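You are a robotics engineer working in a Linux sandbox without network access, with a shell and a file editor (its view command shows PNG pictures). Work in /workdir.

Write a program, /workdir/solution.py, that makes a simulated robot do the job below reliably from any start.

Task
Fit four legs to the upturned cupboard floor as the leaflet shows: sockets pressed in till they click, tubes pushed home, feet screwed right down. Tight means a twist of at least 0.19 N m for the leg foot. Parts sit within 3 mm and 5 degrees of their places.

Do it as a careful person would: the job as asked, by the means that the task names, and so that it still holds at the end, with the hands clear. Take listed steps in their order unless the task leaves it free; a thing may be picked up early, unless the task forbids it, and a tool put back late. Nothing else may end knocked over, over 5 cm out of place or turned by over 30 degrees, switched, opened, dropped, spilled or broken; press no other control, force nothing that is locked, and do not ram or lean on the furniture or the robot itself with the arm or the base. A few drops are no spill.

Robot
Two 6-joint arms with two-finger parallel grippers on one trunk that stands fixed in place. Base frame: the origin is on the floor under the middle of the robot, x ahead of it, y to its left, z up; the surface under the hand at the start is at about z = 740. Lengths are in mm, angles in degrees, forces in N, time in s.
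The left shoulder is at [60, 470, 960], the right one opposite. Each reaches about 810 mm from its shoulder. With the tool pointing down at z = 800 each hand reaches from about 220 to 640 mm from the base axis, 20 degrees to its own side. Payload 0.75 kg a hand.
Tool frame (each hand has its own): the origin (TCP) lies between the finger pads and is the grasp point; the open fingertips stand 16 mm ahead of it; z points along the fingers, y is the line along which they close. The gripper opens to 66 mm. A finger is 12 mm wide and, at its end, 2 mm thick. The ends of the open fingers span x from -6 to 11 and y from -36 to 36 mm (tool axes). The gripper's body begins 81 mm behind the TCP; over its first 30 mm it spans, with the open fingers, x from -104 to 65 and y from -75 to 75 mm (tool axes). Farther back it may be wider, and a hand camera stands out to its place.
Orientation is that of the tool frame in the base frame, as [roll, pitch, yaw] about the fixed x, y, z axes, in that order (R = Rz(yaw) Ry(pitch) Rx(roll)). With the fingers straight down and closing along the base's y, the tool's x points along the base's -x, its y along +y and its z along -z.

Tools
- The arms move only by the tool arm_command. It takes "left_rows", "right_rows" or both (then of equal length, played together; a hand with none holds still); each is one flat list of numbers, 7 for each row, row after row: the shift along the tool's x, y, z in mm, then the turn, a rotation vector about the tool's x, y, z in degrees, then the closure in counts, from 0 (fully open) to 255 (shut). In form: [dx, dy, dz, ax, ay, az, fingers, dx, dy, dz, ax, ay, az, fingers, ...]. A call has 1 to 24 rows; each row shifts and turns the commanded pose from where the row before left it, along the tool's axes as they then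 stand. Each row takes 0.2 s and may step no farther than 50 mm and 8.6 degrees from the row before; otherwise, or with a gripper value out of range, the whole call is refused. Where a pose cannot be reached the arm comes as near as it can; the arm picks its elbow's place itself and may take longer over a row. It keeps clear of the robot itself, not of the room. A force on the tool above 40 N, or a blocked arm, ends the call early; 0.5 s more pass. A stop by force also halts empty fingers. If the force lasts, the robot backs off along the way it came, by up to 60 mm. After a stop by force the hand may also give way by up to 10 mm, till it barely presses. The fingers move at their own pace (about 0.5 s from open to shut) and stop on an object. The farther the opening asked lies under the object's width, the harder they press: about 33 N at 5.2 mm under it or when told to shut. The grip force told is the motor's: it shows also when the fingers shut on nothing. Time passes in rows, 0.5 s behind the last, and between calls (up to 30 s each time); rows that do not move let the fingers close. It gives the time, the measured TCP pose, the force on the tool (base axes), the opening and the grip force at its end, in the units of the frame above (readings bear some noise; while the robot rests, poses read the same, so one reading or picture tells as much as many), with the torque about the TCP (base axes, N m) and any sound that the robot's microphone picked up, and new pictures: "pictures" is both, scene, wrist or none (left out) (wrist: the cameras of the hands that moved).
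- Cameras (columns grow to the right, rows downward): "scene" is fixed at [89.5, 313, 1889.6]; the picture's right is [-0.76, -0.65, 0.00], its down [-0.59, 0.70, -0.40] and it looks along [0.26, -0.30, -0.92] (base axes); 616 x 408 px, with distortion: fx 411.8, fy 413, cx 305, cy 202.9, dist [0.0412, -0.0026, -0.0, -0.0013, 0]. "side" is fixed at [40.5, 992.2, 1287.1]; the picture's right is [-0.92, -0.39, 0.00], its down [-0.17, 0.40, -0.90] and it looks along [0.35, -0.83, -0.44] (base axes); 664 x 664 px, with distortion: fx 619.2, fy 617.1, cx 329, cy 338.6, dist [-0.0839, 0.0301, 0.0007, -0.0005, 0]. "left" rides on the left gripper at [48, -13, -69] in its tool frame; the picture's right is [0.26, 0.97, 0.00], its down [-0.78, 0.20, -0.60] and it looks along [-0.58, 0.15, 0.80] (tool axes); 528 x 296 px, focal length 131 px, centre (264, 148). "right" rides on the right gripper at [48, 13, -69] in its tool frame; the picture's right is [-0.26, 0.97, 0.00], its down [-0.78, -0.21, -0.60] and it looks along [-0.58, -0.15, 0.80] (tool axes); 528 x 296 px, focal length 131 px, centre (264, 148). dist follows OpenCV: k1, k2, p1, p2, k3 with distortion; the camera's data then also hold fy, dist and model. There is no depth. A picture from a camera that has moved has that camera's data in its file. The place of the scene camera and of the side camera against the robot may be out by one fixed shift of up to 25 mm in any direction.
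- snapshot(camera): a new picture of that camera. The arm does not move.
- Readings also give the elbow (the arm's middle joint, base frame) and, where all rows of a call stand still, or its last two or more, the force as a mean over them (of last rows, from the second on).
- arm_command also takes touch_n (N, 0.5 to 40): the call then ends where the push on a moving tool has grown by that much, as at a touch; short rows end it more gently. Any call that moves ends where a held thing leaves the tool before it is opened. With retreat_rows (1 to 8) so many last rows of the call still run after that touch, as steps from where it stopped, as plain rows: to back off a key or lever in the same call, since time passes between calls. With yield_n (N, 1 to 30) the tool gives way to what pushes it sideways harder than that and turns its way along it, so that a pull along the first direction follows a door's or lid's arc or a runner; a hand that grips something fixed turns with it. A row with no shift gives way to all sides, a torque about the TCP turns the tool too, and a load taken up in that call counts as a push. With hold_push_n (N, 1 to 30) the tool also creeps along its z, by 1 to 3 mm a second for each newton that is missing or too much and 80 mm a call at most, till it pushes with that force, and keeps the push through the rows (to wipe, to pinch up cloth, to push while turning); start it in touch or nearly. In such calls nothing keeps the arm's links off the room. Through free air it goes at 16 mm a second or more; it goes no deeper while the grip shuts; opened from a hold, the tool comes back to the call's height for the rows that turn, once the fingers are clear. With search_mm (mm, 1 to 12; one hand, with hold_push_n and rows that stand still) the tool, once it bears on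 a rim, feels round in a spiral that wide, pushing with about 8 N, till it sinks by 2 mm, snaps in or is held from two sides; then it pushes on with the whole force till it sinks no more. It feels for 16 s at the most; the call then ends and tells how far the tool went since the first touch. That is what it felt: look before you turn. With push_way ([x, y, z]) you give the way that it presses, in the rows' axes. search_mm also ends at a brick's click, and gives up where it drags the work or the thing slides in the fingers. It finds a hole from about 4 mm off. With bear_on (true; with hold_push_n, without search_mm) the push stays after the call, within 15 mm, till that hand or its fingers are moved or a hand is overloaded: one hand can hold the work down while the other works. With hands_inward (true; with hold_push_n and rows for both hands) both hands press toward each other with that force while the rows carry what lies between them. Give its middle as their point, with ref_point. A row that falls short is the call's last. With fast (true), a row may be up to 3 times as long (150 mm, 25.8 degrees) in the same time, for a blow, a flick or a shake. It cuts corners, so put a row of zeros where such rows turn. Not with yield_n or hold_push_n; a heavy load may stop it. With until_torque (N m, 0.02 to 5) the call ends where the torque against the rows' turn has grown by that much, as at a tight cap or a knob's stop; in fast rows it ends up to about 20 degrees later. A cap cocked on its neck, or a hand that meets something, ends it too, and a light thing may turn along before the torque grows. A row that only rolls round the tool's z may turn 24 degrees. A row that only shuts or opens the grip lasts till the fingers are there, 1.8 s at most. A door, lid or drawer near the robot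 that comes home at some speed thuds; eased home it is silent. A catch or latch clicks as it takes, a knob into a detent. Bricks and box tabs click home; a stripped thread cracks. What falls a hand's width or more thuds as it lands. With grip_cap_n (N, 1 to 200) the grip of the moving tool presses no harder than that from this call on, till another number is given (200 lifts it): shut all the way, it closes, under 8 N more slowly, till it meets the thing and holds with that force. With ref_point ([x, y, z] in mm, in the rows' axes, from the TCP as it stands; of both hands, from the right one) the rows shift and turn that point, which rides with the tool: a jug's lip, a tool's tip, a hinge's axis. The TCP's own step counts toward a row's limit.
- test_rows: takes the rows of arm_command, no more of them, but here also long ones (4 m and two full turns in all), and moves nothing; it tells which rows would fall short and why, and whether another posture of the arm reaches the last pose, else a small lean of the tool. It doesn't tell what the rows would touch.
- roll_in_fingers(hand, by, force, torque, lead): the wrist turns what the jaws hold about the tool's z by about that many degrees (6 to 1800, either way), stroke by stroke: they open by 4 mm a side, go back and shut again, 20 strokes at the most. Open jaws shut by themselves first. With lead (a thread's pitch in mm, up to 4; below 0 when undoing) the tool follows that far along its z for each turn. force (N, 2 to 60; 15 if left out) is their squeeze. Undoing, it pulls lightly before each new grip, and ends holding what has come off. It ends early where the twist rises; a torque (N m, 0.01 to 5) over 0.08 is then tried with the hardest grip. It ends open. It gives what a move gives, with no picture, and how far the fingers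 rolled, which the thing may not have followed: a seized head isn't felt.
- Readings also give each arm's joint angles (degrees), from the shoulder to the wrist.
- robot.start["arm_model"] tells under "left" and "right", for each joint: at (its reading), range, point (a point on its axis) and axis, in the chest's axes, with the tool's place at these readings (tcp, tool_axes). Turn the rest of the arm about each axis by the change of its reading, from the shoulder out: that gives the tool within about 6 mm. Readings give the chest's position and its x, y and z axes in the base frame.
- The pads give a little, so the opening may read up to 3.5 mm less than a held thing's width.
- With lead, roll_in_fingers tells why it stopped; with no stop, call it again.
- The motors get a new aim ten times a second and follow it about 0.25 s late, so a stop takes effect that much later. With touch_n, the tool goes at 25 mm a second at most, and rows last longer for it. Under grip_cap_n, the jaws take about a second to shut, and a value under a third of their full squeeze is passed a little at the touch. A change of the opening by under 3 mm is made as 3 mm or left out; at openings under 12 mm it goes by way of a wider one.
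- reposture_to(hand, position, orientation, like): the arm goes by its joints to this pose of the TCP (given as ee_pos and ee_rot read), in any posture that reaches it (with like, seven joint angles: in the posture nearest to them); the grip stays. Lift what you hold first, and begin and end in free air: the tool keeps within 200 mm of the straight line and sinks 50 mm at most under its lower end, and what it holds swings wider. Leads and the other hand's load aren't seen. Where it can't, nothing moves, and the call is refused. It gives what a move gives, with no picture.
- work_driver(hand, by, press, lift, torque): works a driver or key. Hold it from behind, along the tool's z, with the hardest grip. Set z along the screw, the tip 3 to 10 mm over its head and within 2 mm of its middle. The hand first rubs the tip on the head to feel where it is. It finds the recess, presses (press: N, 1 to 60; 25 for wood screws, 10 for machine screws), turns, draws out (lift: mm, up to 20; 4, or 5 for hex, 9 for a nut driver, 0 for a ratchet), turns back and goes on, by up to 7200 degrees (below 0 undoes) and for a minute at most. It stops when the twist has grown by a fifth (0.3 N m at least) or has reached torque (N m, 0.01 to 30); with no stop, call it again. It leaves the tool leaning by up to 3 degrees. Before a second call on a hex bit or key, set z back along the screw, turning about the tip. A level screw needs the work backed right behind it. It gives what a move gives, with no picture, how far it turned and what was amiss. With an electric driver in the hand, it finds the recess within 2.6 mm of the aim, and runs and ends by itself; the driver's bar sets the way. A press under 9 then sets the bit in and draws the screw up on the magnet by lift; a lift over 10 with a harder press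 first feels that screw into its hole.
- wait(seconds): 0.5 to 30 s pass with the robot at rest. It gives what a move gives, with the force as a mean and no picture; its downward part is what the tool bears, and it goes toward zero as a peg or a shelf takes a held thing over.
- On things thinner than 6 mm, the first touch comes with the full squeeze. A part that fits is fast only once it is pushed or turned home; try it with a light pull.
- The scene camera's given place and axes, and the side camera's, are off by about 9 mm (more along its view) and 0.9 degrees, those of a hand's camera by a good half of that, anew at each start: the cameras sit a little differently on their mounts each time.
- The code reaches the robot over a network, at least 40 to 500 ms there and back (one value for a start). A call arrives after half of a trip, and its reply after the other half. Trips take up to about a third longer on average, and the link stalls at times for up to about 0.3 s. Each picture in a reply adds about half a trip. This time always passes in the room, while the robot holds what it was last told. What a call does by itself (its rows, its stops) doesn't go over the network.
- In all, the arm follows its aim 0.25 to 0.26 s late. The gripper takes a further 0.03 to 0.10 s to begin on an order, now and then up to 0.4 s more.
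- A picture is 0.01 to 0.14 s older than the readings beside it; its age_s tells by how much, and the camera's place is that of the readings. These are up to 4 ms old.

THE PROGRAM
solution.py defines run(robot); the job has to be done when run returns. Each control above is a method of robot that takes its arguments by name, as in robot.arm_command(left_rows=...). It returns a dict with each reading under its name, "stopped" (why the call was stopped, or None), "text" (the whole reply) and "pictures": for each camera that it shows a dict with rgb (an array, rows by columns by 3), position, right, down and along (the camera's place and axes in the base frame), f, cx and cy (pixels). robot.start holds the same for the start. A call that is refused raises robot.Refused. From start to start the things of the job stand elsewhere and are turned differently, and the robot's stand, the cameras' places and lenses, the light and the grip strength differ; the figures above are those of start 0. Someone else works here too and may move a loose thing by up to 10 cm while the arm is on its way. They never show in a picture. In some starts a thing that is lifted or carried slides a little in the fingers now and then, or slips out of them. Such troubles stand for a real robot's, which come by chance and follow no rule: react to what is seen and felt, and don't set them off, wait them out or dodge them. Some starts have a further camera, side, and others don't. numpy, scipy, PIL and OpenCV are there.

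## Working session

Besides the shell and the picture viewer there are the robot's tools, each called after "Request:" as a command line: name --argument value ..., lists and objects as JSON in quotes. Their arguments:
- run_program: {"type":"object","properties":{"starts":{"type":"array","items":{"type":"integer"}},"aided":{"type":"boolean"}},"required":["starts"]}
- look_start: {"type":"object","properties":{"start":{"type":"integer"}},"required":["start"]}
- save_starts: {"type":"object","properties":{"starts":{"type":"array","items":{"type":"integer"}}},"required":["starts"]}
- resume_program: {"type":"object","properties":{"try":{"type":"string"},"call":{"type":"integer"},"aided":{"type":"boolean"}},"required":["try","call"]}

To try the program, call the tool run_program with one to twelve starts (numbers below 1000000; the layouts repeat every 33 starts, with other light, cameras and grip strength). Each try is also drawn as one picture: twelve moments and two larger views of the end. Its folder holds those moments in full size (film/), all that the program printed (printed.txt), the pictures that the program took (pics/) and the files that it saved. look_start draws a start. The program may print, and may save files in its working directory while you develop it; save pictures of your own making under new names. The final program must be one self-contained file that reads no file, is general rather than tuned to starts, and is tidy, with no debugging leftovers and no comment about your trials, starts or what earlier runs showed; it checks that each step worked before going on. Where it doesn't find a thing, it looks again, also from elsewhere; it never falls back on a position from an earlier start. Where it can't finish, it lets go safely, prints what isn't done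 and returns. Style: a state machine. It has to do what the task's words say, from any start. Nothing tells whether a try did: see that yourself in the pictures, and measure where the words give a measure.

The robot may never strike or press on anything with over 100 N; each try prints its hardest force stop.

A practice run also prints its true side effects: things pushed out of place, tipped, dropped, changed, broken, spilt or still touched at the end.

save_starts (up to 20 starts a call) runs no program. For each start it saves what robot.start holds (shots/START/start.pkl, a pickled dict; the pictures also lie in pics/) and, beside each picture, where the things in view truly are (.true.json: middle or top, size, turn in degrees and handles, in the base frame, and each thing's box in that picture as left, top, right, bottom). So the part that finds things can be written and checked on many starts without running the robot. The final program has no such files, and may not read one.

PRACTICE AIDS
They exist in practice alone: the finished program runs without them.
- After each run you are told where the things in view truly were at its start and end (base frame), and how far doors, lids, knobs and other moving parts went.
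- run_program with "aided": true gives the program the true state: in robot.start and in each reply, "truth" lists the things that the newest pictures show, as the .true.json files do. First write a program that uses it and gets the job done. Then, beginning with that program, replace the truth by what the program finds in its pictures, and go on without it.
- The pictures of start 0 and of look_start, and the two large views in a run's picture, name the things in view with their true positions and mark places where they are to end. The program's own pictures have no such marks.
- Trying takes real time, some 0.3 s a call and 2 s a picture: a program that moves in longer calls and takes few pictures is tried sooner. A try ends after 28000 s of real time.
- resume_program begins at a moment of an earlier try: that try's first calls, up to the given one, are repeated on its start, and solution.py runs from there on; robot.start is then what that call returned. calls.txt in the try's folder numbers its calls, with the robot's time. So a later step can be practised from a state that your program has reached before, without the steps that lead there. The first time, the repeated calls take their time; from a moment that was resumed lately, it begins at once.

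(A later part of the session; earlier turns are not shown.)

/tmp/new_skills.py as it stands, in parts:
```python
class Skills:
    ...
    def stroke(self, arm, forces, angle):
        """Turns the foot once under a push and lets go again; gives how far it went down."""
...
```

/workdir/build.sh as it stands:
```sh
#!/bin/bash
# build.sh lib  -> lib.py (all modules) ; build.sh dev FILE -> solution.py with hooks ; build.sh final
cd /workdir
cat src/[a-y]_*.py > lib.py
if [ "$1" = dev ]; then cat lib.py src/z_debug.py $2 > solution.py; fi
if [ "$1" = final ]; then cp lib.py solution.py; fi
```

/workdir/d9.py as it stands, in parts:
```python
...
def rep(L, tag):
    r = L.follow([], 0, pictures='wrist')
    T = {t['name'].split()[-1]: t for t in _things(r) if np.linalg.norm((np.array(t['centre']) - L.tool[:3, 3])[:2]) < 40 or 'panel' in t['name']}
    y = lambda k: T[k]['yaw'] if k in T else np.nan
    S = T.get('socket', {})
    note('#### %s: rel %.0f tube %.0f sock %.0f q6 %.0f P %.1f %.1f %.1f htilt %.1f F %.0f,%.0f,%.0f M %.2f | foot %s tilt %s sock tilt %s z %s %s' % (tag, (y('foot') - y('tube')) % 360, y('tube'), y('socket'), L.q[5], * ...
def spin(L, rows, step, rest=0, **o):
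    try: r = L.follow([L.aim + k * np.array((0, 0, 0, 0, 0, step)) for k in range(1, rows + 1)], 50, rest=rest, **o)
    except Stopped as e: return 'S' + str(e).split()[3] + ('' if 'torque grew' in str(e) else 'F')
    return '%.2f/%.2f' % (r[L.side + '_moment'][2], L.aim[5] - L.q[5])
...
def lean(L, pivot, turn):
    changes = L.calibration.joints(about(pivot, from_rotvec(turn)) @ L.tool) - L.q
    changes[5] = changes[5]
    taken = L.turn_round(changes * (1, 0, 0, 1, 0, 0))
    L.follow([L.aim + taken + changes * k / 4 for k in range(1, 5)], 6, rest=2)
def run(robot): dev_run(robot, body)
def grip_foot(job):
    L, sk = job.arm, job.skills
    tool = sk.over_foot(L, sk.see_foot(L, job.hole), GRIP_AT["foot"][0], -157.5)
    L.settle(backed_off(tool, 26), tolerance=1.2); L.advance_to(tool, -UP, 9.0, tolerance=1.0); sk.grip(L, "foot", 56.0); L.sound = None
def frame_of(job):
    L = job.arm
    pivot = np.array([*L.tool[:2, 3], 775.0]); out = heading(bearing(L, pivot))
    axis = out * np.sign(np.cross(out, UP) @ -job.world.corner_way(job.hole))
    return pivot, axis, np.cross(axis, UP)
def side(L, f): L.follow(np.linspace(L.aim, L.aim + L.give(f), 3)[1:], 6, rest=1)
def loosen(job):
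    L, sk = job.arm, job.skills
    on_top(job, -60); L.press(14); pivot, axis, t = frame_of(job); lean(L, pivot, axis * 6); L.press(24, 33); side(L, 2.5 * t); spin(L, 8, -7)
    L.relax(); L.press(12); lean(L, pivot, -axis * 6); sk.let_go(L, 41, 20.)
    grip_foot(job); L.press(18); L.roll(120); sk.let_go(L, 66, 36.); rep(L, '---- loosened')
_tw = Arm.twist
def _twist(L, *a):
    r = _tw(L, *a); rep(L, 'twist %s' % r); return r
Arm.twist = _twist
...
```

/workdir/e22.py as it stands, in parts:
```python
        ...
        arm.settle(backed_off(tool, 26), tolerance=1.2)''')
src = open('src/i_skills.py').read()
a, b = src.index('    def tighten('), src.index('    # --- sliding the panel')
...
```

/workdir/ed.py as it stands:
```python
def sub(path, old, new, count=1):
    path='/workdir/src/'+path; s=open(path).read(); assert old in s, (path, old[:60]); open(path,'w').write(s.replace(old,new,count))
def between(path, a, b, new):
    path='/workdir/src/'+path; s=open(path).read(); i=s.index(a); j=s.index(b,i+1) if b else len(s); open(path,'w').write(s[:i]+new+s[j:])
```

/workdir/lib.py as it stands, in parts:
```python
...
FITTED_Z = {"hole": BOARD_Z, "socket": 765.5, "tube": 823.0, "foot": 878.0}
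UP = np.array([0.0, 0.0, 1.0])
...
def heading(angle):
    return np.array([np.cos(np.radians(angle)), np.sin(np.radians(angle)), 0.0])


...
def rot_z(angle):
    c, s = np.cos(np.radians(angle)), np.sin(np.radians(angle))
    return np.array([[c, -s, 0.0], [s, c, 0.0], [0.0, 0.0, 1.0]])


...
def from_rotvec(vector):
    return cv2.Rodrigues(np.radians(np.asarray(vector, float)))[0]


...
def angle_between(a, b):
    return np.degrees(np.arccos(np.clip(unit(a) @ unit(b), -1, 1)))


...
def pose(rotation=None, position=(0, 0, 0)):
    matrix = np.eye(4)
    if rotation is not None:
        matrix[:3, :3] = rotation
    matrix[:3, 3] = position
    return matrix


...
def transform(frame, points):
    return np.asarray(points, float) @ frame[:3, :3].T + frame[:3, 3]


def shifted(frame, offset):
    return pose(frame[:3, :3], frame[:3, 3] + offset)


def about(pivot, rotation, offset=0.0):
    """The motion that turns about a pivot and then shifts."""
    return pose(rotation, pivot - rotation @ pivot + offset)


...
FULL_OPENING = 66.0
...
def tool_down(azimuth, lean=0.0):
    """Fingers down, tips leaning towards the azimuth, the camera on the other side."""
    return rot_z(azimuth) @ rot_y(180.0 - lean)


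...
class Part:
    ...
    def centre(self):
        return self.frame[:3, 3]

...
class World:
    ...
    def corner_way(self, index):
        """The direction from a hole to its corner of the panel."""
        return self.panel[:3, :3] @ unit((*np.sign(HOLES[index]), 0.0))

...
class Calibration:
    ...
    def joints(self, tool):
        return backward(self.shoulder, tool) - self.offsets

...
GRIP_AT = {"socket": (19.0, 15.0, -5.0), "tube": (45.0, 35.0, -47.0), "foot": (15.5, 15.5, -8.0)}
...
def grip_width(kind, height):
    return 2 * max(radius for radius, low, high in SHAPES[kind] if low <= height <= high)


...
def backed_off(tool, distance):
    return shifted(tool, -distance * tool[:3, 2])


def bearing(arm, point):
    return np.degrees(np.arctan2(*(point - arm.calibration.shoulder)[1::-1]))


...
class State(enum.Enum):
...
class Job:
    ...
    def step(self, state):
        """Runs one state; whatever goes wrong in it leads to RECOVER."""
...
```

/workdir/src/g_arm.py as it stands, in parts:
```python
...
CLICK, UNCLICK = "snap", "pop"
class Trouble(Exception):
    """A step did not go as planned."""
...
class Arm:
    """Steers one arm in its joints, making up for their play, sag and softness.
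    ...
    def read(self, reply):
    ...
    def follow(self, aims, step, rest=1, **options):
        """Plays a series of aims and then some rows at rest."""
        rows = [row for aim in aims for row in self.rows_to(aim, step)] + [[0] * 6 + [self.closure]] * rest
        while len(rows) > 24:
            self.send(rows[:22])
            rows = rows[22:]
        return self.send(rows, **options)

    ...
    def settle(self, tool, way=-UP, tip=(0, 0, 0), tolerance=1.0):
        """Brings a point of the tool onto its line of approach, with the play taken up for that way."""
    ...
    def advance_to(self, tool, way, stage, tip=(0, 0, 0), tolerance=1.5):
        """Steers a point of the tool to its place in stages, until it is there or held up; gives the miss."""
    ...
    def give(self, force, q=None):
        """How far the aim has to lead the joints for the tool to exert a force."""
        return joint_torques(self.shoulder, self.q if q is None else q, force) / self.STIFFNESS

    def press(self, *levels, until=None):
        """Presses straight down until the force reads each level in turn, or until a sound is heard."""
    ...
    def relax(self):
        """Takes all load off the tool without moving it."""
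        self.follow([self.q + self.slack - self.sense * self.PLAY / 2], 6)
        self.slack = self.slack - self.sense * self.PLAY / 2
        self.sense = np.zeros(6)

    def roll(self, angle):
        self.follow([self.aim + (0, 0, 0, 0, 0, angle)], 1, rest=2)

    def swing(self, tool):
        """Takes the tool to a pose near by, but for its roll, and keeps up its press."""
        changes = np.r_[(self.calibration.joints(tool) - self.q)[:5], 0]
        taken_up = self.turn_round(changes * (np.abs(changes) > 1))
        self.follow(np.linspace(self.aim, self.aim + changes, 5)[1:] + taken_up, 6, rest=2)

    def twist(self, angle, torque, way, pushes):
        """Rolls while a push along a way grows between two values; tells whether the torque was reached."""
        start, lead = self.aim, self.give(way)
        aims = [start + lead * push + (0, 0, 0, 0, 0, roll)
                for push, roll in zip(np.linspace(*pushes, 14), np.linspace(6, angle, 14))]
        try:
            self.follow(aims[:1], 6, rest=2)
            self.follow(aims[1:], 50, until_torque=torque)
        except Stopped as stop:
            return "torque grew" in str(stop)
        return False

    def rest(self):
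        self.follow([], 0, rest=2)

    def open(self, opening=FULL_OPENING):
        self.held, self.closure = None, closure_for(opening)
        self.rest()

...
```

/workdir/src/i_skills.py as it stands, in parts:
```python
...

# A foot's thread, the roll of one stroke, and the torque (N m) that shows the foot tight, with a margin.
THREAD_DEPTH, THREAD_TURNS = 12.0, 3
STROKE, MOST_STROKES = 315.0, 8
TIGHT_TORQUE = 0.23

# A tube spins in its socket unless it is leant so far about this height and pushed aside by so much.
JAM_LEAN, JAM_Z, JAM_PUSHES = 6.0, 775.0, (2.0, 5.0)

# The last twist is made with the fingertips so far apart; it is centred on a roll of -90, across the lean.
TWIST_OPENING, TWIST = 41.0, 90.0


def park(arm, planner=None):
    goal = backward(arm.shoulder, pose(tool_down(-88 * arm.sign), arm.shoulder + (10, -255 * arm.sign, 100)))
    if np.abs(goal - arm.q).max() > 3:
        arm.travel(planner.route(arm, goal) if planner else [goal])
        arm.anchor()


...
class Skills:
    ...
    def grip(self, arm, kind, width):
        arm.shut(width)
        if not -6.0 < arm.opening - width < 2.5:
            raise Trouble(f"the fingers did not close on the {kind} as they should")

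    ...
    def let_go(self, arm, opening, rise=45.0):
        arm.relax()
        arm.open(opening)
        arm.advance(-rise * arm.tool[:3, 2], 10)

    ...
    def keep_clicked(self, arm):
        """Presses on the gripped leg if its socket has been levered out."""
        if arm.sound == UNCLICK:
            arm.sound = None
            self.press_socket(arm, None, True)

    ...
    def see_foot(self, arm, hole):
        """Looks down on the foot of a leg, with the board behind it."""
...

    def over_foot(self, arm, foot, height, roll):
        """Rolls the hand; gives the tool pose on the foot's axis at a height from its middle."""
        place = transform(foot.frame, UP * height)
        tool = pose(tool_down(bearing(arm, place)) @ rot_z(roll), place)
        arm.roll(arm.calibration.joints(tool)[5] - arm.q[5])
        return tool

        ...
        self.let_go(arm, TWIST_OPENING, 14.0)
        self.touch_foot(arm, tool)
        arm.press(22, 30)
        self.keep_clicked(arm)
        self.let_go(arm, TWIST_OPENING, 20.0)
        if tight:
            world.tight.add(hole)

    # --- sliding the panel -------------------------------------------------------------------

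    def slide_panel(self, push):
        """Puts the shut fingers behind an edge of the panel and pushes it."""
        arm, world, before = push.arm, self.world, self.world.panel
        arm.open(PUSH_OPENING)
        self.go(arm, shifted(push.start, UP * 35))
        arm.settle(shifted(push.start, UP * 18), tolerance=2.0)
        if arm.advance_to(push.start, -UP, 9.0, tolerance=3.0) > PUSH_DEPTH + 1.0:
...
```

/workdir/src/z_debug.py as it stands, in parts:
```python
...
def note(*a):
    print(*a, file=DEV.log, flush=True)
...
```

Request:
resume_program --try "049_start104" --call 860 --aided true

```text
start 104: the program ran to its end; ended at 4347 s after 1320 calls; force stops 6, the hardest at 40 N; side effects: none; picture: runs/055_start104/film.png
truly, at the start (base frame, mm): leg tube middle [337.0, -255.0, 800.0], turned 101.0 degrees; leg tube middle [475.0, -230.0, 800.0], turned -90.0 degrees; leg tube middle [705.0, -318.0, 800.0], turned 33.0 degrees; leg tube middle [640.0, -303.0, 800.0], turned 10.0 degrees; leg socket middle [387.0, 345.0, 763.0], turned -90.0 degrees; leg foot middle [525.0, 518.0, 760.0], turned -54.0 degrees; leg socket middle [475.0, 345.0, 763.0], turned -90.0 degrees; leg foot middle [396.0, 450.0, 760.0], turned -14.0 degrees; leg socket middle [563.0, 345.0, 763.0], turned -90.0 degrees; leg foot middle [406.0, -387.0, 760.0], turned 60.0 degrees; leg socket middle [711.0, 384.0, 761.0], turned 73.0 degrees; leg foot middle [627.0, -386.0, 760.0], turned 167.0 degrees; cupboard floor panel middle [510.0, 59.0, 758.0], turned -90.0 degrees
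truly, at the end (base frame, mm): leg tube middle [422.0, -82.0, 823.0], turned 172.0 degrees; leg tube middle [591.0, -71.0, 823.0], turned 34.0 degrees; leg tube middle [403.0, 207.0, 823.0], turned -1.0 degrees; leg tube middle [572.0, 219.0, 823.0], turned -134.0 degrees; leg socket middle [592.0, -71.0, 765.0], turned 170.0 degrees; leg foot middle [572.0, 219.0, 878.0], turned 30.0 degrees; leg socket middle [573.0, 219.0, 765.0], turned 131.0 degrees; leg foot middle [403.0, 207.0, 878.0], turned -133.0 degrees; leg socket middle [403.0, 207.0, 765.0], turned -136.0 degrees; leg foot middle [422.0, -82.0, 878.0], turned 174.0 degrees; leg socket middle [422.0, -82.0, 765.0], turned 74.0 degrees; leg foot middle [591.0, -71.0, 878.0], turned -55.0 degrees
end t4345 calls 2180 legs [3, 3, 3, 3]
```

```bash
cd /workdir; grep -E "####|TROUBLE|torque grew" runs/055_start104/log.txt | sed 's/\.0,/,/g; s/\.0\]/]/g; s/.*\(stopped in row [0-9]*\).*torque grew\(.\{0,30\}\).*/     \1 \2/' | cut -c6-
```

```text
before left hole 0 r 381: rel 252 tube -126 sock -121 q6 157 P 333.5 201.6 930.1 htilt 0.7 F 2,-1,-4 M -0.06 | foot [321, 192] tilt 0 sock tilt 0 z [745, 786] snap
twist False: rel 234 tube -146 sock -123 q6 -45 P 308.1 185.2 912.3 htilt 5.9 F -3,1,34 M 0.10 | foot [318, 190] tilt 2 sock tilt 0 z [745, 786] snap
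after: rel 234 tube -141 sock -123 q6 -135 P 333.4 201.4 937.1 htilt 1.3 F 1,1,-5 M -0.09 | foot [321, 192] tilt 0 sock tilt 0 z [745, 786] snap
before left hole 0 r 381: rel 234 tube -96 sock -124 q6 158 P 333.2 203.4 930.4 htilt 1.0 F -1,0,-5 M 0.10 | foot [321, 192] tilt 0 sock tilt 0 z [745, 786] snap
twist False: rel 228 tube -143 sock -129 q6 -45 P 312.6 188.1 912.0 htilt 6.8 F -1,1,36 M 0.10 | foot [318, 189] tilt 2 sock tilt 0 z [745, 786] snap
after: rel 228 tube -138 sock -129 q6 -134 P 334.5 200.4 935.1 htilt 1.2 F 1,0,-5 M -0.05 | foot [321, 192] tilt 0 sock tilt 0 z [745, 786] snap
before left hole 0 r 381: rel 229 tube -93 sock -129 q6 157 P 332.0 204.2 927.0 htilt 0.1 F 0,0,-5 M -0.02 | foot [321, 193] tilt 0 sock tilt 0 z [745, 786] snap
stopped in row 13  by the amount asked; the comm
twist True: rel 229 tube 174 sock -135 q6 -51 P 319.4 192.9 915.3 htilt 6.0 F 0,1,2 M -0.08 | foot [313, 185] tilt 6 sock tilt 1 z [745, 787] snap
after: rel 229 tube 177 sock -134 q6 -134 P 332.0 203.2 934.8 htilt 0.1 F -0,1,-4 M -0.03 | foot [321, 192] tilt 0 sock tilt 0 z [745, 786] snap
before left hole 0 r 381: rel 229 tube 177 sock -134 q6 -134 P 332.1 203.0 935.1 htilt 0.2 F -1,0,-4 M -0.02 | foot [321, 192] tilt 0 sock tilt 0 z [745, 786] snap
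twist False: rel 229 tube 128 sock -138 q6 -45 P 310.5 187.4 912.2 htilt 5.6 F -2,1,35 M 0.11 | foot [318, 189] tilt 2 sock tilt 0 z [745, 786] snap
after: rel 228 tube 133 sock -138 q6 -133 P 332.3 204.7 935.7 htilt 1.6 F 0,-0,-5 M -0.09 | foot [321, 192] tilt 0 sock tilt 0 z [745, 786] snap
---- loosened: rel 251 tube 47 sock -137 q6 -37 P 333.6 207.9 928.8 htilt 0.6 F 1,-0,-5 M 0.10 | foot [321, 192] tilt 0 sock tilt 0 z [745, 786] 
before left hole 0 r 381: rel 251 tube 47 sock -137 q6 -37 P 333.4 207.7 929.6 htilt 0.6 F -0,0,-4 M 0.00 | foot [321, 192] tilt 0 sock tilt 0 z [745, 786] 
stopped in row 12  by the amount asked; the comm
twist True: rel 228 tube -12 sock -142 q6 -61 P 320.5 192.9 915.3 htilt 6.1 F -0,2,2 M -0.09 | foot [314, 184] tilt 6 sock tilt 1 z [745, 787] 
after: rel 228 tube -8 sock -142 q6 -135 P 330.8 203.6 936.3 htilt 0.9 F 1,0,-5 M -0.09 | foot [322, 192] tilt 0 sock tilt 0 z [745, 786] 
before left hole 2 r 486: rel 187 tube 123 sock 151 q6 158 P 470.4 208.7 929.3 htilt 0.5 F 3,-1,-3 M -0.05 | foot [459, 191] tilt 0 sock tilt 0 z [745, 786] 
twist False: rel 163 tube 97 sock 148 q6 -45 P 449.2 184.9 911.4 htilt 6.2 F -3,2,36 M 0.16 | foot [453, 184] tilt 5 sock tilt 1 z [745, 787] 
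after: rel 164 tube 102 sock 148 q6 -134 P 470.2 210.8 929.0 htilt 0.9 F 0,-0,-5 M 0.08 | foot [459, 191] tilt 0 sock tilt 0 z [745, 786] 
before left hole 2 r 486: rel 164 tube 147 sock 148 q6 157 P 468.5 208.6 925.7 htilt 0.5 F -1,0,-5 M -0.01 | foot [458, 191] tilt 0 sock tilt 0 z [745, 786] 
twist False: rel 163 tube 75 sock 143 q6 -45 P 454.8 190.1 912.7 htilt 6.0 F 2,1,35 M 0.08 | foot [453, 183] tilt 5 sock tilt 1 z [744, 787] 
after: rel 163 tube 81 sock 143 q6 -134 P 469.9 209.7 930.5 htilt 0.6 F 1,-0,-5 M -0.05 | foot [459, 191] tilt 0 sock tilt 0 z [745, 786] 
before left hole 2 r 486: rel 163 tube 126 sock 143 q6 157 P 467.4 209.2 925.9 htilt 0.5 F 1,-1,-4 M -0.03 | foot [459, 191] tilt 0 sock tilt 0 z [745, 786] 
stopped in row 12  by the amount asked; the comm
twist True: rel 163 tube 43 sock 135 q6 -57 P 460.9 193.0 914.6 htilt 6.7 F 1,-1,2 M -0.05 | foot [453, 181] tilt 6 sock tilt 1 z [745, 787] 
after: rel 163 tube 46 sock 135 q6 -134 P 468.6 207.8 933.3 htilt 0.6 F 1,-0,-5 M 0.10 | foot [459, 191] tilt 0 sock tilt 0 z [745, 786] 
before left hole 2 r 486: rel 163 tube 46 sock 135 q6 -134 P 468.9 207.6 933.8 htilt 0.6 F 0,-0,-4 M 0.04 | foot [459, 191] tilt 0 sock tilt 0 z [745, 786] 
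stopped in row 7  by the amount asked; the comm
twist True: rel 163 tube -2 sock 130 q6 -89 P 460.9 193.8 914.6 htilt 6.7 F 0,1,2 M -0.11 | foot [453, 182] tilt 6 sock tilt 1 z [745, 787] 
after: rel 164 tube 4 sock 131 q6 -134 P 472.8 204.1 932.7 htilt 1.1 F -0,-0,-5 M -0.12 | foot [459, 191] tilt 0 sock tilt 0 z [745, 786] 
---- loosened: rel 184 tube -88 sock 132 q6 -37 P 468.2 209.1 923.7 htilt 0.3 F 1,-1,-4 M 0.03 | foot [459, 191] tilt 0 sock tilt 0 z [745, 786] 
before left hole 2 r 486: rel 184 tube -88 sock 132 q6 -37 P 468.3 209.2 924.2 htilt 0.1 F 1,-0,-4 M 0.04 | foot [459, 191] tilt 0 sock tilt 0 z [745, 786] 
stopped in row 13  by the amount asked; the comm
twist True: rel 163 tube -142 sock 127 q6 -54 P 458.5 191.5 914.4 htilt 6.9 F -1,2,2 M -0.08 | foot [453, 181] tilt 6 sock tilt 1 z [744, 787] 
after: rel 163 tube -139 sock 127 q6 -134 P 471.3 204.7 934.1 htilt 1.7 F 0,0,-5 M -0.04 | foot [459, 191] tilt 0 sock tilt 0 z [745, 786] 
before right hole 3 r 549: rel 294 tube 175 sock 174 q6 160 P 467.1 -85.3 928.7 htilt 0.3 F -1,-1,-4 M -0.06 | foot [459, -99] tilt 0 sock tilt 0 z [745, 786] snap
twist False: rel 295 tube 174 sock 174 q6 -42 P 455.5 -61.8 914.7 htilt 6.0 F 7,7,2 M 0.04 | foot [458, -99] tilt 0 sock tilt 0 z [745, 786] snap
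after: rel 294 tube 172 sock 173 q6 -132 P 470.9 -83.9 936.3 htilt 1.1 F -2,-2,-4 M -0.04 | foot [458, -99] tilt 0 sock tilt 0 z [745, 786] snap
before right hole 3 r 549: rel 293 tube -142 sock 173 q6 160 P 468.7 -83.8 924.9 htilt 0.4 F -0,0,-5 M -0.06 | foot [458, -99] tilt 0 sock tilt 0 z [745, 786] snap
twist False: rel 280 tube -163 sock 172 q6 -94 P 464.0 -77.4 915.3 htilt 7.5 F 8,8,5 M -0.07 | foot [455, -93] tilt 4 sock tilt 0 z [745, 786] snap
after: rel 281 tube -167 sock 172 q6 -131 P 471.9 -81.7 941.1 htilt 1.2 F -2,-2,-5 M -0.01 | foot [458, -99] tilt 0 sock tilt 0 z [745, 786] snap
before right hole 3 r 549: rel 281 tube -122 sock 172 q6 161 P 469.6 -86.6 923.5 htilt 1.0 F 0,0,-4 M -0.02 | foot [458, -99] tilt 0 sock tilt 0 z [745, 786] snap
stopped in row 11  by the amount asked; the comm
twist True: rel 270 tube -175 sock 168 q6 -64 P 461.2 -74.5 915.6 htilt 7.0 F 10,9,6 M 0.04 | foot [452, -91] tilt 6 sock tilt 1 z [745, 787] snap
after: rel 271 tube -179 sock 168 q6 -132 P 470.9 -85.8 934.7 htilt 1.2 F -2,-1,-4 M -0.07 | foot [458, -99] tilt 0 sock tilt 0 z [745, 786] snap
before right hole 3 r 549: rel 271 tube -179 sock 168 q6 -132 P 471.0 -85.8 935.3 htilt 1.2 F -1,-0,-4 M -0.07 | foot [458, -99] tilt 0 sock tilt 0 z [745, 786] snap
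twist False: rel 271 tube -176 sock 168 q6 -42 P 454.1 -61.8 913.9 htilt 6.8 F 3,3,0 M 0.10 | foot [458, -99] tilt 0 sock tilt 0 z [745, 786] snap
after: rel 271 tube 179 sock 167 q6 -131 P 467.6 -85.4 930.5 htilt 1.4 F 0,-0,-5 M 0.02 | foot [459, -99] tilt 0 sock tilt 0 z [745, 786] snap
---- loosened: rel 271 tube 58 sock 167 q6 -34 P 466.1 -83.9 924.0 htilt 0.3 F 0,-1,-5 M 0.00 | foot [458, -99] tilt 0 sock tilt 0 z [745, 786] 
before right hole 3 r 549: rel 271 tube 58 sock 167 q6 -34 P 466.2 -83.9 924.8 htilt 0.3 F 0,-0,-4 M 0.02 | foot [458, -99] tilt 0 sock tilt 0 z [745, 786] 
twist False: rel 270 tube 33 sock 166 q6 -102 P 463.1 -76.7 914.8 htilt 7.3 F 5,4,3 M -0.05 | foot [455, -93] tilt 4 sock tilt 0 z [745, 786] 
after: rel 270 tube 31 sock 166 q6 -132 P 468.3 -86.1 933.2 htilt 2.6 F 1,1,-4 M -0.05 | foot [458, -99] tilt 0 sock tilt 0 z [745, 786] 
```

```bash
cd /workdir; cat > e23.py <<'EOF'
from ed import *
src = open('src/g_arm.py').read()
a, b = src.index('    def twist('), src.index('    def rest(')
src = src[:a] + '''    def twist(self, force, angle, torque):
        """Adds a force to what the tool exerts and rolls on; tells whether it met with the torque."""
        start = self.aim + self.give(force) + (0, 0, 0, 0, 0, 4)
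        try:
            self.follow([start], 6, rest=2)
            self.follow(np.linspace(start, start + (0, 0, 0, 0, 0, angle - 4), 10)[1:], 6, until_torque=torque)
        except Stopped as stop:
            if "torque grew" not in str(stop):
                raise
            return True
        return False

''' + src[b:]
open('src/g_arm.py', 'w').write(src)
src = open('src/i_skills.py').read()
a, b = src.index('# A foot\'s thread,'), src.index('def park(')
src = src[:a] + '''# A foot's thread, the roll of one stroke, and the torque (N m) that shows the foot tight, with a margin.
THREAD_DEPTH, THREAD_TURNS = 12.0, 3
STROKE, MOST_STROKES = 315.0, 7
TIGHT_TORQUE = 0.21

# A tube spins in its socket unless it is leant so far about this height, pressed down and pushed aside in steps.
JAM_LEAN, JAM_Z = 6.0, 775.0
JAM_PRESS, JAM_PUSHES = 30.0, (2.5, 1.5, 1.5, 1.5, 1.5)


''' + src[b:]
a, b = src.index('    def over_foot('), src.index('    # --- sliding the panel')
src = src[:a] + '''    def grip_foot(self, arm, foot):
        """Rolls the hand back for a stroke and grips a foot on its tube."""
        place = transform(foot.frame, UP * GRIP_AT["foot"][0])
        tool = pose(tool_down(bearing(arm, place)) @ rot_z(-STROKE / 2), place)
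        arm.roll(arm.calibration.joints(tool)[5] - arm.q[5])
        arm.settle(backed_off(tool, 26), tolerance=1.2)
        if arm.advance_to(tool, -UP, 9.0, tolerance=1.0) > 4.0:
            raise Trouble("the fingers did not get down around the foot")
        self.grip(arm, "foot", grip_width("foot", GRIP_AT["foot"][0]))

    def screw(self, arm, hole):
        """Turns a foot one stroke down its thread, pressing on it, since the tube is loose in its socket."""
        world = self.world
        self.grip_foot(arm, self.see_foot(arm, hole))
        arm.press(18)
        before = arm.tool[2, 3]
        arm.roll(STROKE)
        world.strokes[hole] += 1
        if before - arm.tool[2, 3] < 2.3 and world.strokes[hole] * STROKE > THREAD_TURNS * 360:
            world.seated.add(hole)
        self.keep_clicked(arm)
        self.let_go(arm, FULL_OPENING, 36.0)

    def tighten(self, arm, hole):
        """Leans a leg till its tube jams, twists the foot to the torque, and presses the leg home upright."""
        world, foot = self.world, self.see_foot(arm, hole)
        world.seated.remove(hole)
        if foot.centre[2] > FITTED_Z["foot"] + THREAD_DEPTH / 2:
            return
        self.grip_foot(arm, foot)
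        arm.press(14)
        upright, sideways = arm.tool, heading(bearing(arm, foot.centre) + 90)
        inward = -np.copysign(1, sideways @ world.corner_way(hole)) * sideways
        arm.swing(about(np.array([*upright[:2, 3], JAM_Z]), from_rotvec(np.cross(UP, inward) * JAM_LEAN)) @ upright)
        arm.press(22, JAM_PRESS)
        for push in JAM_PUSHES:
            force = inward * push - UP * np.clip(JAM_PRESS - arm.force[2], 0.0, 5.0)
            tight = arm.twist(force, STROKE / len(JAM_PUSHES), TIGHT_TORQUE)
            if tight or arm.sound == UNCLICK:
                break
        arm.relax()
        arm.press(12)
        arm.swing(shifted(upright, UP * (arm.tool - upright)[2, 3]))
        arm.press(20, 28)
        self.keep_clicked(arm)
        self.let_go(arm, FULL_OPENING, 36.0)
        if tight:
            world.tight.add(hole)

''' + src[b:]
open('src/i_skills.py', 'w').write(src)
EOF
python3 e23.py
python3 - <<'EOF'
s = open('/workdir/dx.py').read()
a, b = s.index('def grip_foot'), s.index('def frame_of')
s = s[:a] + '''def grip_foot(job):
    job.skills.grip_foot(job.arm, job.skills.see_foot(job.arm, job.hole)); job.arm.sound = None
''' + s[b:]
a, b = s.index('def loosen'), s.index('_tw = ')
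s = s[:a] + '''def loosen(job):
    L, sk = job.arm, job.skills
    grip_foot(job); L.press(14); pivot, axis, t = frame_of(job); L.roll(120); lean(L, pivot, axis * 6); L.press(22, 30); side(L, 5 * t); spin(L, 12, -7)
    L.relax(); L.press(12); lean(L, pivot, -axis * 6); L.press(18); L.roll(150); sk.let_go(L, 66, 36.)
''' + s[b:]
s = s.replace("rep(L, 'twist %s' % r); return r", "note('#### twist %s z %.1f F %.0f,%.0f,%.0f' % (r, L.tool[2, 3], *L.force)); return r")
s += '''
_sw = Arm.swing
def _swing(L, tool):
    if angle_between(tool[:3, 2], -UP) < 3: rep(L, 'leant')
    _sw(L, tool)
Arm.swing = _swing
'''
open('/workdir/dx.py', 'w').write(s)
EOF
cat > d11.py <<'EOF'
def body(job, state):
    while state is not State.DONE:
        was = state; state = job.step(state)
        if was is State.TIGHTEN and job.hole in job.world.tight:
            for k in range(2):
                loosen(job)
                job.world.seated.add(job.hole); job.skills.tighten(job.arm, job.hole)
EOF
cat dx.py d11.py > d9.py; ./build.sh dev d9.py; ls runs/048_start100; for d in runs/048_start*; do grep -o "gripper_force[^,]*" $d/calls.txt 2>/dev/null | head -1; done; head -c 600 runs/048_start100/calls.txt
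```

```text
calls.txt
film
film.png
pics
printed.txt
solution.py
1 0.8 s reposture_to
2 3.9 s arm_command
3 4.7 s reposture_to
4 5.5 s reposture_to
5 8.5 s arm_command
6 9.3 s reposture_to
7 9.4 s snapshot
8 12.8 s arm_command
9 13.7 s arm_command
10 16.7 s arm_command
11 17.5 s arm_command
12 20.0 s arm_command
13 20.8 s arm_command
14 24.7 s arm_command
15 25.5 s arm_command
16 27.8 s arm_command
17 28.6 s arm_command
18 31.9 s arm_command
19 32.7 s arm_command
20 34.3 s arm_command
21 35.1 s arm_command
22 39.2 s arm_command
23 40.0 s arm_command
24 42.3 s arm_command
25 43.1 s arm_command
26 44.8 s arm_command
27 45.6 s arm_command
28 48.4 s arm_command
```

Request:
resume_program --try "049_start104" --call 860 --aided true

```text
start 104: the program ran to its end; ended at 3470 s after 832 calls; force stops 0; side effects: none; picture: runs/056_start104/film.png
truly, at the start (base frame, mm): leg tube middle [337.0, -255.0, 800.0], turned 101.0 degrees; leg tube middle [475.0, -230.0, 800.0], turned -90.0 degrees; leg tube middle [705.0, -318.0, 800.0], turned 33.0 degrees; leg tube middle [640.0, -303.0, 800.0], turned 10.0 degrees; leg socket middle [387.0, 345.0, 763.0], turned -90.0 degrees; leg foot middle [525.0, 518.0, 760.0], turned -54.0 degrees; leg socket middle [475.0, 345.0, 763.0], turned -90.0 degrees; leg foot middle [396.0, 450.0, 760.0], turned -14.0 degrees; leg socket middle [563.0, 345.0, 763.0], turned -90.0 degrees; leg foot middle [406.0, -387.0, 760.0], turned 60.0 degrees; leg socket middle [711.0, 384.0, 761.0], turned 73.0 degrees; leg foot middle [627.0, -386.0, 760.0], turned 167.0 degrees; cupboard floor panel middle [510.0, 59.0, 758.0], turned -90.0 degrees
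truly, at the end (base frame, mm): leg tube middle [411.0, -87.0, 823.0], turned 164.0 degrees; leg tube middle [581.0, -95.0, 823.0], turned 12.0 degrees; leg tube middle [425.0, 203.0, 823.0], turned 54.0 degrees; leg tube middle [595.0, 195.0, 823.0], turned -3.0 degrees; leg socket middle [581.0, -95.0, 765.0], turned 165.0 degrees; leg foot middle [595.0, 195.0, 878.0], turned 160.0 degrees; leg socket middle [595.0, 194.0, 766.0], turned 128.0 degrees; leg foot middle [425.0, 202.0, 878.0], turned -72.0 degrees; leg socket middle [425.0, 203.0, 765.0], turned -143.0 degrees; leg foot middle [411.0, -87.0, 878.0], turned 166.0 degrees; leg socket middle [411.0, -87.0, 765.0], turned 67.0 degrees; leg foot middle [581.0, -95.0, 878.0], turned -74.0 degrees
end t3469 calls 1692 legs [3, 3, 3, 3]
```

```bash
cd /workdir; cat > tw.py <<'EOF'
import sys, re
for f in sys.argv[1:]:
    out = ''
    for l in open('runs/%s/log.txt' % f.replace('_', '_start')):
        if 'TROUBLE' in l: out += ' ' + l.strip()[:100]
        if 'pop' in l.split('g ')[-1] and not l.startswith('#'): out += ' POP'
        if not l.startswith('####'): continue
        m = re.match(r'#### (.*): rel (\S+) .*foot \[(.*)\] tilt (\S+) sock tilt (\S+) z \[(.*)\]', l)
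        if l.startswith('#### twist'): t = l.split(); out += ' %s(z%s N%s)' % (t[2][0], t[4][1:], t[6].split(',')[2])
        elif m and m[1].startswith('before'): print(out); out = '%s rel %s [%s]' % (m[1][7:], m[2], m[3].replace('.0', ''))
        elif m and m[1] == 'leant': out += ' tilt %s/%s' % (m[4], m[5])
        elif m: out += ' -> rel %s [%s] tilt %s/%s z %s' % (m[2], m[3].replace('.0', ''), m[4], m[5], m[6].replace('.0', ''))
        else: out += ' ?'
    print(out)
EOF
python3 tw.py 056_104
```

```text
left hole 0 r 381 rel 252 [321, 192] F(z92.0 N29) F(z91.8 N33) F(z92.1 N28) F(z91.8 N30) T(z92.4 N4) tilt 7/2 -> rel 228 [321, 192] tilt 0/0 z 745, 786
left hole 0 r 381 rel 251 [321, 192] F(z90.2 N26) F(z89.5 N31) F(z89.1 N31) F(z86.2 N30) T(z81.2 N2) tilt 7/2 -> rel 228 [321, 192] tilt 0/0 z 745, 786
left hole 0 r 381 rel 251 [321, 192] T(z91.4 N4) tilt 6/1 -> rel 234 [321, 192] tilt 0/0 z 745, 786
left hole 2 r 487 rel 186 [459, 188] F(z90.9 N27) T(z91.0 N3) tilt 6/1 -> rel 163 [459, 189] tilt 0/0 z 745, 786
left hole 2 r 487 rel 164 [459, 189] F(z88.8 N28) F(z83.5 N29) F(z80.4 N26) T(z79.5 N3) tilt 7/2 -> rel 164 [457, 187] tilt 1/1 z 745, 787
left hole 2 r 487 rel 185 [458, 189] F(z88.6 N28) F(z85.7 N27) F(z81.6 N27) T(z78.9 N3) tilt 7/1 -> rel 163 [458, 189] tilt 1/1 z 745, 787
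right hole 3 r 544 rel 291 [455, -101] F(z88.5 N31) T(z88.6 N4) tilt 5/1 -> rel 276 [454, -101] tilt 0/0 z 745, 786
right hole 3 r 544 rel 293 [455, -101] T(z91.6 N3) tilt 5/1 -> rel 271 [455, -101] tilt 0/0 z 745, 786
right hole 3 r 544 rel 295 [455, -101] T(z87.7 N3) tilt 5/0 -> rel 274 [454, -101] tilt 0/0 z 745, 786
```

```bash
cd /workdir; n=$(grep -n "before left hole 2" runs/056_start104/log.txt | sed -n 2p | cut -d: -f1); tail -n +$n runs/056_start104/log.txt | grep -v "TRUE\|see_" | sed -n 14,52p | cut -c1-175; grep -c TIGHTEN runs/056_start104/log.txt; grep -h "press_socket\|shove" runs/049_start104/log.txt | grep -B1 snap | cut -c1-100
```

```text
1264 2575.8 l advance<advance_to         P  469.4  205.9 896.8 z   0.5  -0.1 q6 -157 F   1.2  -0.3   2.8 M -0.04 e [0.2 0.6 0.2 0.2 0.4 0.6] g 65.9  
1265 2577.5 l advance<advance_to         P  469.9  205.9 891.7 z   0.5  -0.2 q6 -157 F   1.4  -1.1   3.3 M  0.06 e [0.2 0.5 0.2 0.2 0.5 0.6] g 65.9  
1266 2579.0 l trim<advance_to            P  467.8  207.5 890.4 z  -0.2   0.3 q6 -157 F  -2.0   0.6   1.9 M  0.04 e [0.2 0.4 0.1 0.1 0.4 0.6] g 65.9  
1267 2581.2 l shut<grip                  P  467.7  207.7 890.1 z  -0.2   0.3 q6 -157 F   0.1  -0.5   2.2 M -0.01 e [0.2 0.4 0.1 0.1 0.4 0.6] g 52.9  
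1268 2583.2 l press<tighten              P  467.7  208.0 889.6 z  -0.4   0.4 q6 -157 F  -4.4   2.1  11.9 M  0.03 e [ 0.4  1.6  0.9 -0.0  0.6  1.1] g 52.9  
1269 2585.1 l press<tighten              P  467.6  208.2 889.5 z  -0.4   0.4 q6 -157 F   1.8  -1.7  15.7 M -0.01 e [ 0.4  1.8  1.0 -0.0  0.6  1.1] g 52.9  
1270 2587.5 l swing<_swing               P  460.9  198.5 890.4 z   2.9   5.4 q6 -157 F  -4.1   3.0  15.9 M  0.03 e [-0.2  2.0  1.0  0.2  0.4  1.2] g 52.9  
1271 2589.4 l press<tighten              P  460.6  198.7 890.2 z   2.9   5.7 q6 -157 F  -0.0   0.3  20.3 M  0.06 e [-0.1  2.6  1.4 -0.2  0.5  1.0] g 52.9  
1272 2591.2 l press<tighten              P  460.6  198.9 890.0 z   2.8   5.7 q6 -157 F   0.6  -0.4  28.5 M  0.00 e [-0.1  3.6  2.0 -0.2  0.4  0.7] g 52.9  
1273 2592.8 l twist<_twist               P  460.5  199.4 889.7 z   2.9   5.8 q6 -153 F  -0.2   2.4  30.1 M  0.03 e [-1.0  3.8  1.9 -0.6  0.5  1.1] g 52.8  
1274 2597.8 l twist<_twist               P  463.4  201.9 888.8 z   3.3   6.3 q6  -94 F  -1.6   4.0  27.7 M  0.02 e [-1.1  3.6  2.1 -1.3  0.6  1.6] g 52.4  
       twist 0.0s False
#### twist False z 888.8 F -2,4,28
1275 2599.3 l twist<_twist               P  459.9  201.3 886.5 z   2.5   6.8 q6  -90 F   0.7   3.8  29.9 M  0.02 e [-1.4  3.6  2.3 -1.3 -0.1  1.3] g 51.2  
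1276 2604.2 l twist<_twist               P  458.5  201.0 883.5 z   2.2   6.8 q6  -31 F   2.9   2.2  28.8 M  0.06 e [-1.3  3.4  2.0 -1.2  0.1  1.2] g 50.3  
       twist 0.0s False
#### twist False z 883.5 F 3,2,29
1277 2605.7 l twist<_twist               P  458.2  201.2 883.3 z   2.2   6.9 q6  -27 F   0.6   4.4  29.1 M  0.03 e [-1.8  3.6  2.0 -1.4  0.1  1.0] g 50.3  
1278 2609.8 l twist<_twist               P  458.4  200.9 880.4 z   2.0   6.9 q6   32 F   3.1   2.7  26.5 M  0.11 e [-1.8  3.2  2.0 -1.4  0.3  1.2] g 49.7  
       twist 0.0s False
#### twist False z 880.4 F 3,3,26
1279 2611.4 l twist<_twist               P  456.0  198.3 879.2 z   1.8   6.9 q6   36 F   1.4   4.7  29.1 M  0.02 e [-2.0  3.5  2.2 -1.4  0.2  1.0] g 49.6  
1280 2612.8 l twist<_twist               P  455.2  198.3 879.5 z   1.6   7.0 q6   40 F  -0.8   2.0   2.6 M -0.27 e [-1.9  3.4  2.3 -1.3 -0.1 55.9] g 49.3  stopped in row 3 (le
       twist 0.0s True
#### twist True z 879.5 F -1,2,3
1281 2614.3 l relax<tighten              P  455.3  198.5 879.9 z   1.5   6.9 q6   40 F   0.1   0.6   0.9 M -0.03 e [-0.1 -0.9 -0.3  0.2 -0.1  0.5] g 49.1  
1282 2616.2 l press<tighten              P  455.5  198.4 879.8 z   1.5   6.7 q6   40 F   5.5  -2.9   7.1 M -0.08 e [-0.1  0.3  0.3  0.2  0.1  0.3] g 49.3  
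1283 2618.1 l press<tighten              P  455.1  199.2 879.7 z   1.6   6.7 q6   40 F  -0.3   1.4   6.4 M -0.05 e [-0.1  1.0  0.3  0.1  0.3  0.3] g 49.3  
1284 2619.9 l press<tighten              P  455.2  199.3 879.4 z   1.6   6.7 q6   40 F  -1.8   1.9  12.0 M -0.09 e [-0.1  1.6  0.6  0.1  0.3  0.3] g 49.3  
1285 2620.9 l rep<_swing                 P  455.2  199.3 879.4 z   1.6   6.7 q6   40 F  -1.2   2.2  12.3 M -0.10 e [-0.1  1.6  0.6  0.1  0.3  0.3] g 49.3  
#### leant: rel 163 tube 18 sock 138 q6 40 P 455.2 199.3 879.4 htilt 6.9 F -1,2,12 M -0.10 | foot [446.0, 184.0] tilt 7 sock tilt 2 z [745.0, 788.0] 
1286 2623.1 l swing<_swing               P  463.2  200.7 878.4 z  -0.8   0.0 q6   40 F   2.0  -3.5  14.2 M -0.14 e [ 1.0  1.4  0.8  0.5 -0.0  0.3] g 49.1  
1287 2625.1 l press<tighten              P  463.0  200.4 878.3 z  -0.7  -0.2 q6   39 F   0.4  -0.4  18.4 M -0.12 e [0.3 2.0 1.1 0.4 0.1 0.3] g 49.1  
1288 2627.0 l press<tighten              P  463.5  199.9 877.9 z  -0.4  -0.4 q6   39 F   3.0  -2.1  26.6 M -0.05 e [0.3 3.1 1.5 0.5 0.4 0.5] g 49.1  
1289 2629.7 l relax<let_go               P  463.7  199.6 878.8 z  -0.4  -0.5 q6   38 F   3.0  -0.2  -1.6 M -0.06 e [-0.0 -0.8 -0.3  0.1  0.0  0.6] g 49.1  
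1290 2631.2 l rest<open                  P  465.0  198.6 879.0 z   0.1  -0.8 q6   38 F   5.1  -3.0  -2.1 M -0.02 e [-0.0 -0.8 -0.3  0.1  0.5  0.6] g 65.9  
1291 2633.6 l advance<let_go             P  465.2  199.9 919.4 z   0.5  -0.8 q6   38 F   2.1  -0.4  -4.2 M -0.06 e [ 0.0 -0.8 -0.9 -0.2  0.6  0.8] g 65.9  
1292 2634.8 l rep<_tighten               P  465.2  199.6 920.1 z   0.6  -0.9 q6   38 F   1.9  -0.6  -4.2 M -0.03 e [ 0.0 -0.7 -0.8 -0.1  0.6  0.7] g 65.9  
#### after: rel 164 tube 24 sock 139 q6 38 P 465.2 199.6 920.1 htilt 1.0 F 2,-1,-4 M -0.03 | foot [457.0, 187.0] tilt 1 sock tilt 1 z [745.0, 787.0] 
3
 169  373.3 l press<press_socket         P  500.2  203.5 792.5 z  -1.3  -1.4 q6  105 F   0.3  -0.7  
 170  375.2 l press<press_socket         P  500.0  203.3 787.4 z  -1.3  -1.3 q6  105 F  -1.7   0.4  
--
 204  442.8 l press<press_socket         P  331.3  201.3 784.4 z   0.1   0.4 q6    1 F   1.1  -3.1  
 205  444.6 l press<press_socket         P  330.9  201.5 782.2 z   0.1   0.5 q6    1 F   0.0  -1.1  
 264  569.9 r press<press_socket         P  493.6  -90.8 789.6 z  -0.6   1.6 q6  -92 F   0.3  -0.5  
 265  571.8 r press<press_socket         P  493.4  -91.0 784.7 z  -0.6   1.6 q6  -92 F   4.7   3.1  
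--
 330  705.1 r press<press_socket         P  322.3  -87.4 783.9 z   1.0  -0.0 q6    0 F  -0.7  -2.2  
 331  707.0 r press<press_socket         P  322.6  -87.6 780.5 z   1.0  -0.0 q6   -0 F   3.4   3.6  
```

```bash
cd /workdir; python3 - <<'EOF'
import glob, re, numpy as np
res = {}
for f in sorted(glob.glob('runs/0[3-5]*_start*/log.txt')):
    g = []; on = False
    for l in open(f):
        if l.startswith('==='): on = 'SCREW' in l
        if on and 'shut<grip' in l: g.append(float(l.split(' g ')[1].split()[0]))
    if len(g) > 3: res[f.split('_start')[1].split('/')[0]] = round(float(np.median(g)), 1)
print(res)
EOF
grep -rn "gripper_force" runs/*/printed.txt runs/*/log.txt 2>/dev/null | sed 's/.*runs\///' | grep -o "^[0-9a-z_]*\|[a-z]*_gripper_force: [0-9.]*" | paste -sd' ' | cut -c1-900
```

```text
{'14': 52.8, '16': 53.2, '26': 52.8, '29': 52.6, '3': 53.1, '32': 53.0, '4': 53.1, '6': 53.0, '7': 52.6, '8': 53.6, '9': 53.3, '12': 53.1, '33': 52.7, '34': 52.8, '35': 52.8, '44': 52.9, '46': 53.1, '50': 53.3, '51': 52.2, '52': 53.8, '54': 53.1, '55': 53.0, '1': 52.8, '2': 53.0, '27': 53.0, '11': 52.8, '24': 52.8, '31': 52.6, '13': 53.5, '104': 53.4}
003_start0 left_gripper_force: 0.0 003_start0 right_gripper_force: 0.1 052_start104 left_gripper_force: 33.0
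```

```bash
cd /workdir; cat > e24.py <<'EOF'
from ed import *
sub('g_arm.py', '''        start = self.aim + self.give(force) + (0, 0, 0, 0, 0, 4)
        try:
            self.follow([start], 6, rest=2)
            self.follow(np.linspace(start, start + (0, 0, 0, 0, 0, angle - 4), 10)[1:], 6, until_torque=torque)
''', '''        self.follow([self.aim + self.give(force)], 6, rest=2)
        try:
            self.follow(np.linspace(self.aim, self.aim + (0, 0, 0, 0, 0, angle), 10)[1:], 6, until_torque=torque)
''')
sub('i_skills.py', '''# A foot's thread, the roll of one stroke, and the torque (N m) that shows the foot tight, with a margin.
THREAD_DEPTH, THREAD_TURNS = 12.0, 3
STROKE, MOST_STROKES = 315.0, 7
TIGHT_TORQUE = 0.21

# A tube spins in its socket unless it is leant so far about this height, pressed down and pushed aside in steps.
JAM_LEAN, JAM_Z = 6.0, 775.0
JAM_PRESS, JAM_PUSHES = 30.0, (2.5, 1.5, 1.5, 1.5, 1.5)
''', '''# A foot's thread, and the roll of one stroke.
THREAD_DEPTH, THREAD_TURNS = 12.0, 3
STROKE, MOST_STROKES = 315.0, 7

# A tube spins in its socket unless it is jammed: leant so far about this height, and pressed down so hard.
JAM_LEAN, JAM_Z, JAM_PRESS = 6.0, 775.0, 30.0

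# The steps of the last stroke: each pushes the leg aside by so much more and ends at a torque (N m) above 0.19.
TWISTS = ((2.5, 0.27), (1.5, 0.25), (1.5, 0.21), (1.5, 0.20), (1.5, 0.20))
''')
src = open('src/i_skills.py').read()
a, b = src.index('    def tighten('), src.index('    # --- sliding the panel')
src = src[:a] + '''    def tighten(self, arm, hole):
        """Leans a leg till its tube jams, twists the foot to the torque, and presses the socket flat again."""
        world, foot = self.world, self.see_foot(arm, hole)
        world.seated.remove(hole)
        if foot.centre[2] > FITTED_Z["foot"] + THREAD_DEPTH / 2:
            return
        self.grip_foot(arm, foot)
        arm.press(14)
        upright, sideways = arm.tool, heading(bearing(arm, foot.centre) + 90)
        inward = -np.copysign(1, sideways @ world.corner_way(hole)) * sideways

        def slip():
            return upright[2, 3] - arm.tool[2, 3]

        def lean(angle):
            motion = about(np.array([*upright[:2, 3], JAM_Z]), from_rotvec(np.cross(UP, inward) * angle))
            arm.swing(motion @ shifted(upright, -UP * slip()))

        lean(JAM_LEAN)
        arm.press(23)
        for push, torque in TWISTS:
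            missing = np.clip(JAM_PRESS - arm.force[2], 0.0, 7.0) if slip() < 5.0 else 0.0
            tight = arm.twist(inward * push - UP * missing, STROKE / len(TWISTS), torque)
            if tight or arm.sound == UNCLICK:
                break
        arm.relax()
        arm.press(12)
        lean(-JAM_LEAN / 2)
        arm.press(25)
        lean(0.0)
        self.keep_clicked(arm)
        self.let_go(arm, FULL_OPENING, 36.0 + slip())
        if tight:
            world.tight.add(hole)

''' + src[b:]
open('src/i_skills.py', 'w').write(src)
EOF
python3 e24.py
python3 - <<'EOF'
s = open('/workdir/dx.py').read()
s = s.replace("    if angle_between(tool[:3, 2], -UP) < 3: rep(L, 'leant')", "    if 2 < angle_between(tool[:3, 2], -UP) < 4.5: rep(L, 'leant')")
s = s.replace("L.roll(120); lean(L, pivot, axis * 6); L.press(22, 30); side(L, 5 * t); spin(L, 12, -7)", "L.roll(150); lean(L, pivot, axis * 6); L.press(22, 28); side(L, 5 * t); spin(L, 18, -7)")
open('/workdir/dx.py', 'w').write(s)
EOF
cat dx.py d11.py > d9.py; ./build.sh dev d9.py
```

```text
(no output)
```

Request:
resume_program --try "049_start104" --call 860 --aided true

```text
start 104: the program ran to its end; ended at 3436 s after 808 calls; force stops 0; side effects: none; picture: runs/057_start104/film.png
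truly, at the start (base frame, mm): leg tube middle [337.0, -255.0, 800.0], turned 101.0 degrees; leg tube middle [475.0, -230.0, 800.0], turned -90.0 degrees; leg tube middle [705.0, -318.0, 800.0], turned 33.0 degrees; leg tube middle [640.0, -303.0, 800.0], turned 10.0 degrees; leg socket middle [387.0, 345.0, 763.0], turned -90.0 degrees; leg foot middle [525.0, 518.0, 760.0], turned -54.0 degrees; leg socket middle [475.0, 345.0, 763.0], turned -90.0 degrees; leg foot middle [396.0, 450.0, 760.0], turned -14.0 degrees; leg socket middle [563.0, 345.0, 763.0], turned -90.0 degrees; leg foot middle [406.0, -387.0, 760.0], turned 60.0 degrees; leg socket middle [711.0, 384.0, 761.0], turned 73.0 degrees; leg foot middle [627.0, -386.0, 760.0], turned 167.0 degrees; cupboard floor panel middle [510.0, 59.0, 758.0], turned -90.0 degrees
truly, at the end (base frame, mm): leg tube middle [424.0, -75.0, 823.0], turned 172.0 degrees; leg tube middle [594.0, -64.0, 823.0], turned -33.0 degrees; leg tube middle [406.0, 214.0, 823.0], turned 68.0 degrees; leg tube middle [576.0, 226.0, 823.0], turned -178.0 degrees; leg socket middle [594.0, -64.0, 765.0], turned 169.0 degrees; leg foot middle [576.0, 226.0, 878.0], turned -15.0 degrees; leg socket middle [576.0, 225.0, 765.0], turned 136.0 degrees; leg foot middle [406.0, 214.0, 878.0], turned -64.0 degrees; leg socket middle [406.0, 215.0, 765.0], turned -135.0 degrees; leg foot middle [424.0, -75.0, 878.0], turned 173.0 degrees; leg socket middle [425.0, -75.0, 765.0], turned 74.0 degrees; leg foot middle [594.0, -64.0, 878.0], turned -120.0 degrees
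end t3435 calls 1668 legs [3, 3, 3, 3]
```

```bash
cd /workdir; python3 tw.py 057_104
```

```text
left hole 0 r 381 rel 252 [321, 192] F(z93.1 N28) T(z93.5 N4) tilt 6/1 -> rel 228 [321, 192] tilt 0/0 z 745, 786
left hole 0 r 381 rel 253 [321, 192] F(z92.3 N26) F(z89.0 N33) F(z87.0 N25) F(z85.4 N25) T(z86.1 N3) tilt 7/2 -> rel 228 [321, 192] tilt 0/0 z 745, 786
left hole 0 r 381 rel 252 [321, 192] F(z92.4 N25) F(z91.6 N31) F(z91.7 N30) T(z90.3 N4) tilt 6/1 -> rel 229 [321, 192] tilt 0/0 z 745, 786
left hole 2 r 488 rel 187 [461, 192] F(z89.4 N28) T(z90.1 N2) tilt 6/1 -> rel 163 [462, 191] tilt 0/0 z 745, 786
left hole 2 r 488 rel 186 [462, 191] F(z92.0 N27) T(z91.7 N1) tilt 5/1 -> rel 163 [461, 191] tilt 0/0 z 745, 786
left hole 2 r 488 rel 185 [462, 191] F(z90.5 N28) F(z90.3 N27) T(z90.6 N3) tilt 7/1 -> rel 164 [462, 191] tilt 0/0 z 745, 786
right hole 3 r 550 rel 292 [459, -99] F(z88.0 N30) F(z87.7 N25) F(z87.1 N29) T(z85.9 N0) tilt 7/2 -> rel 272 [460, -99] tilt 0/0 z 745, 786
right hole 3 r 550 rel 291 [460, -98] T(z93.0 N4) tilt 6/1 -> rel 276 [460, -99] tilt 0/0 z 745, 786
right hole 3 r 550 rel 290 [459, -98] T(z91.6 N6) tilt 6/1 -> rel 273 [459, -99] tilt 0/0 z 745, 786
```

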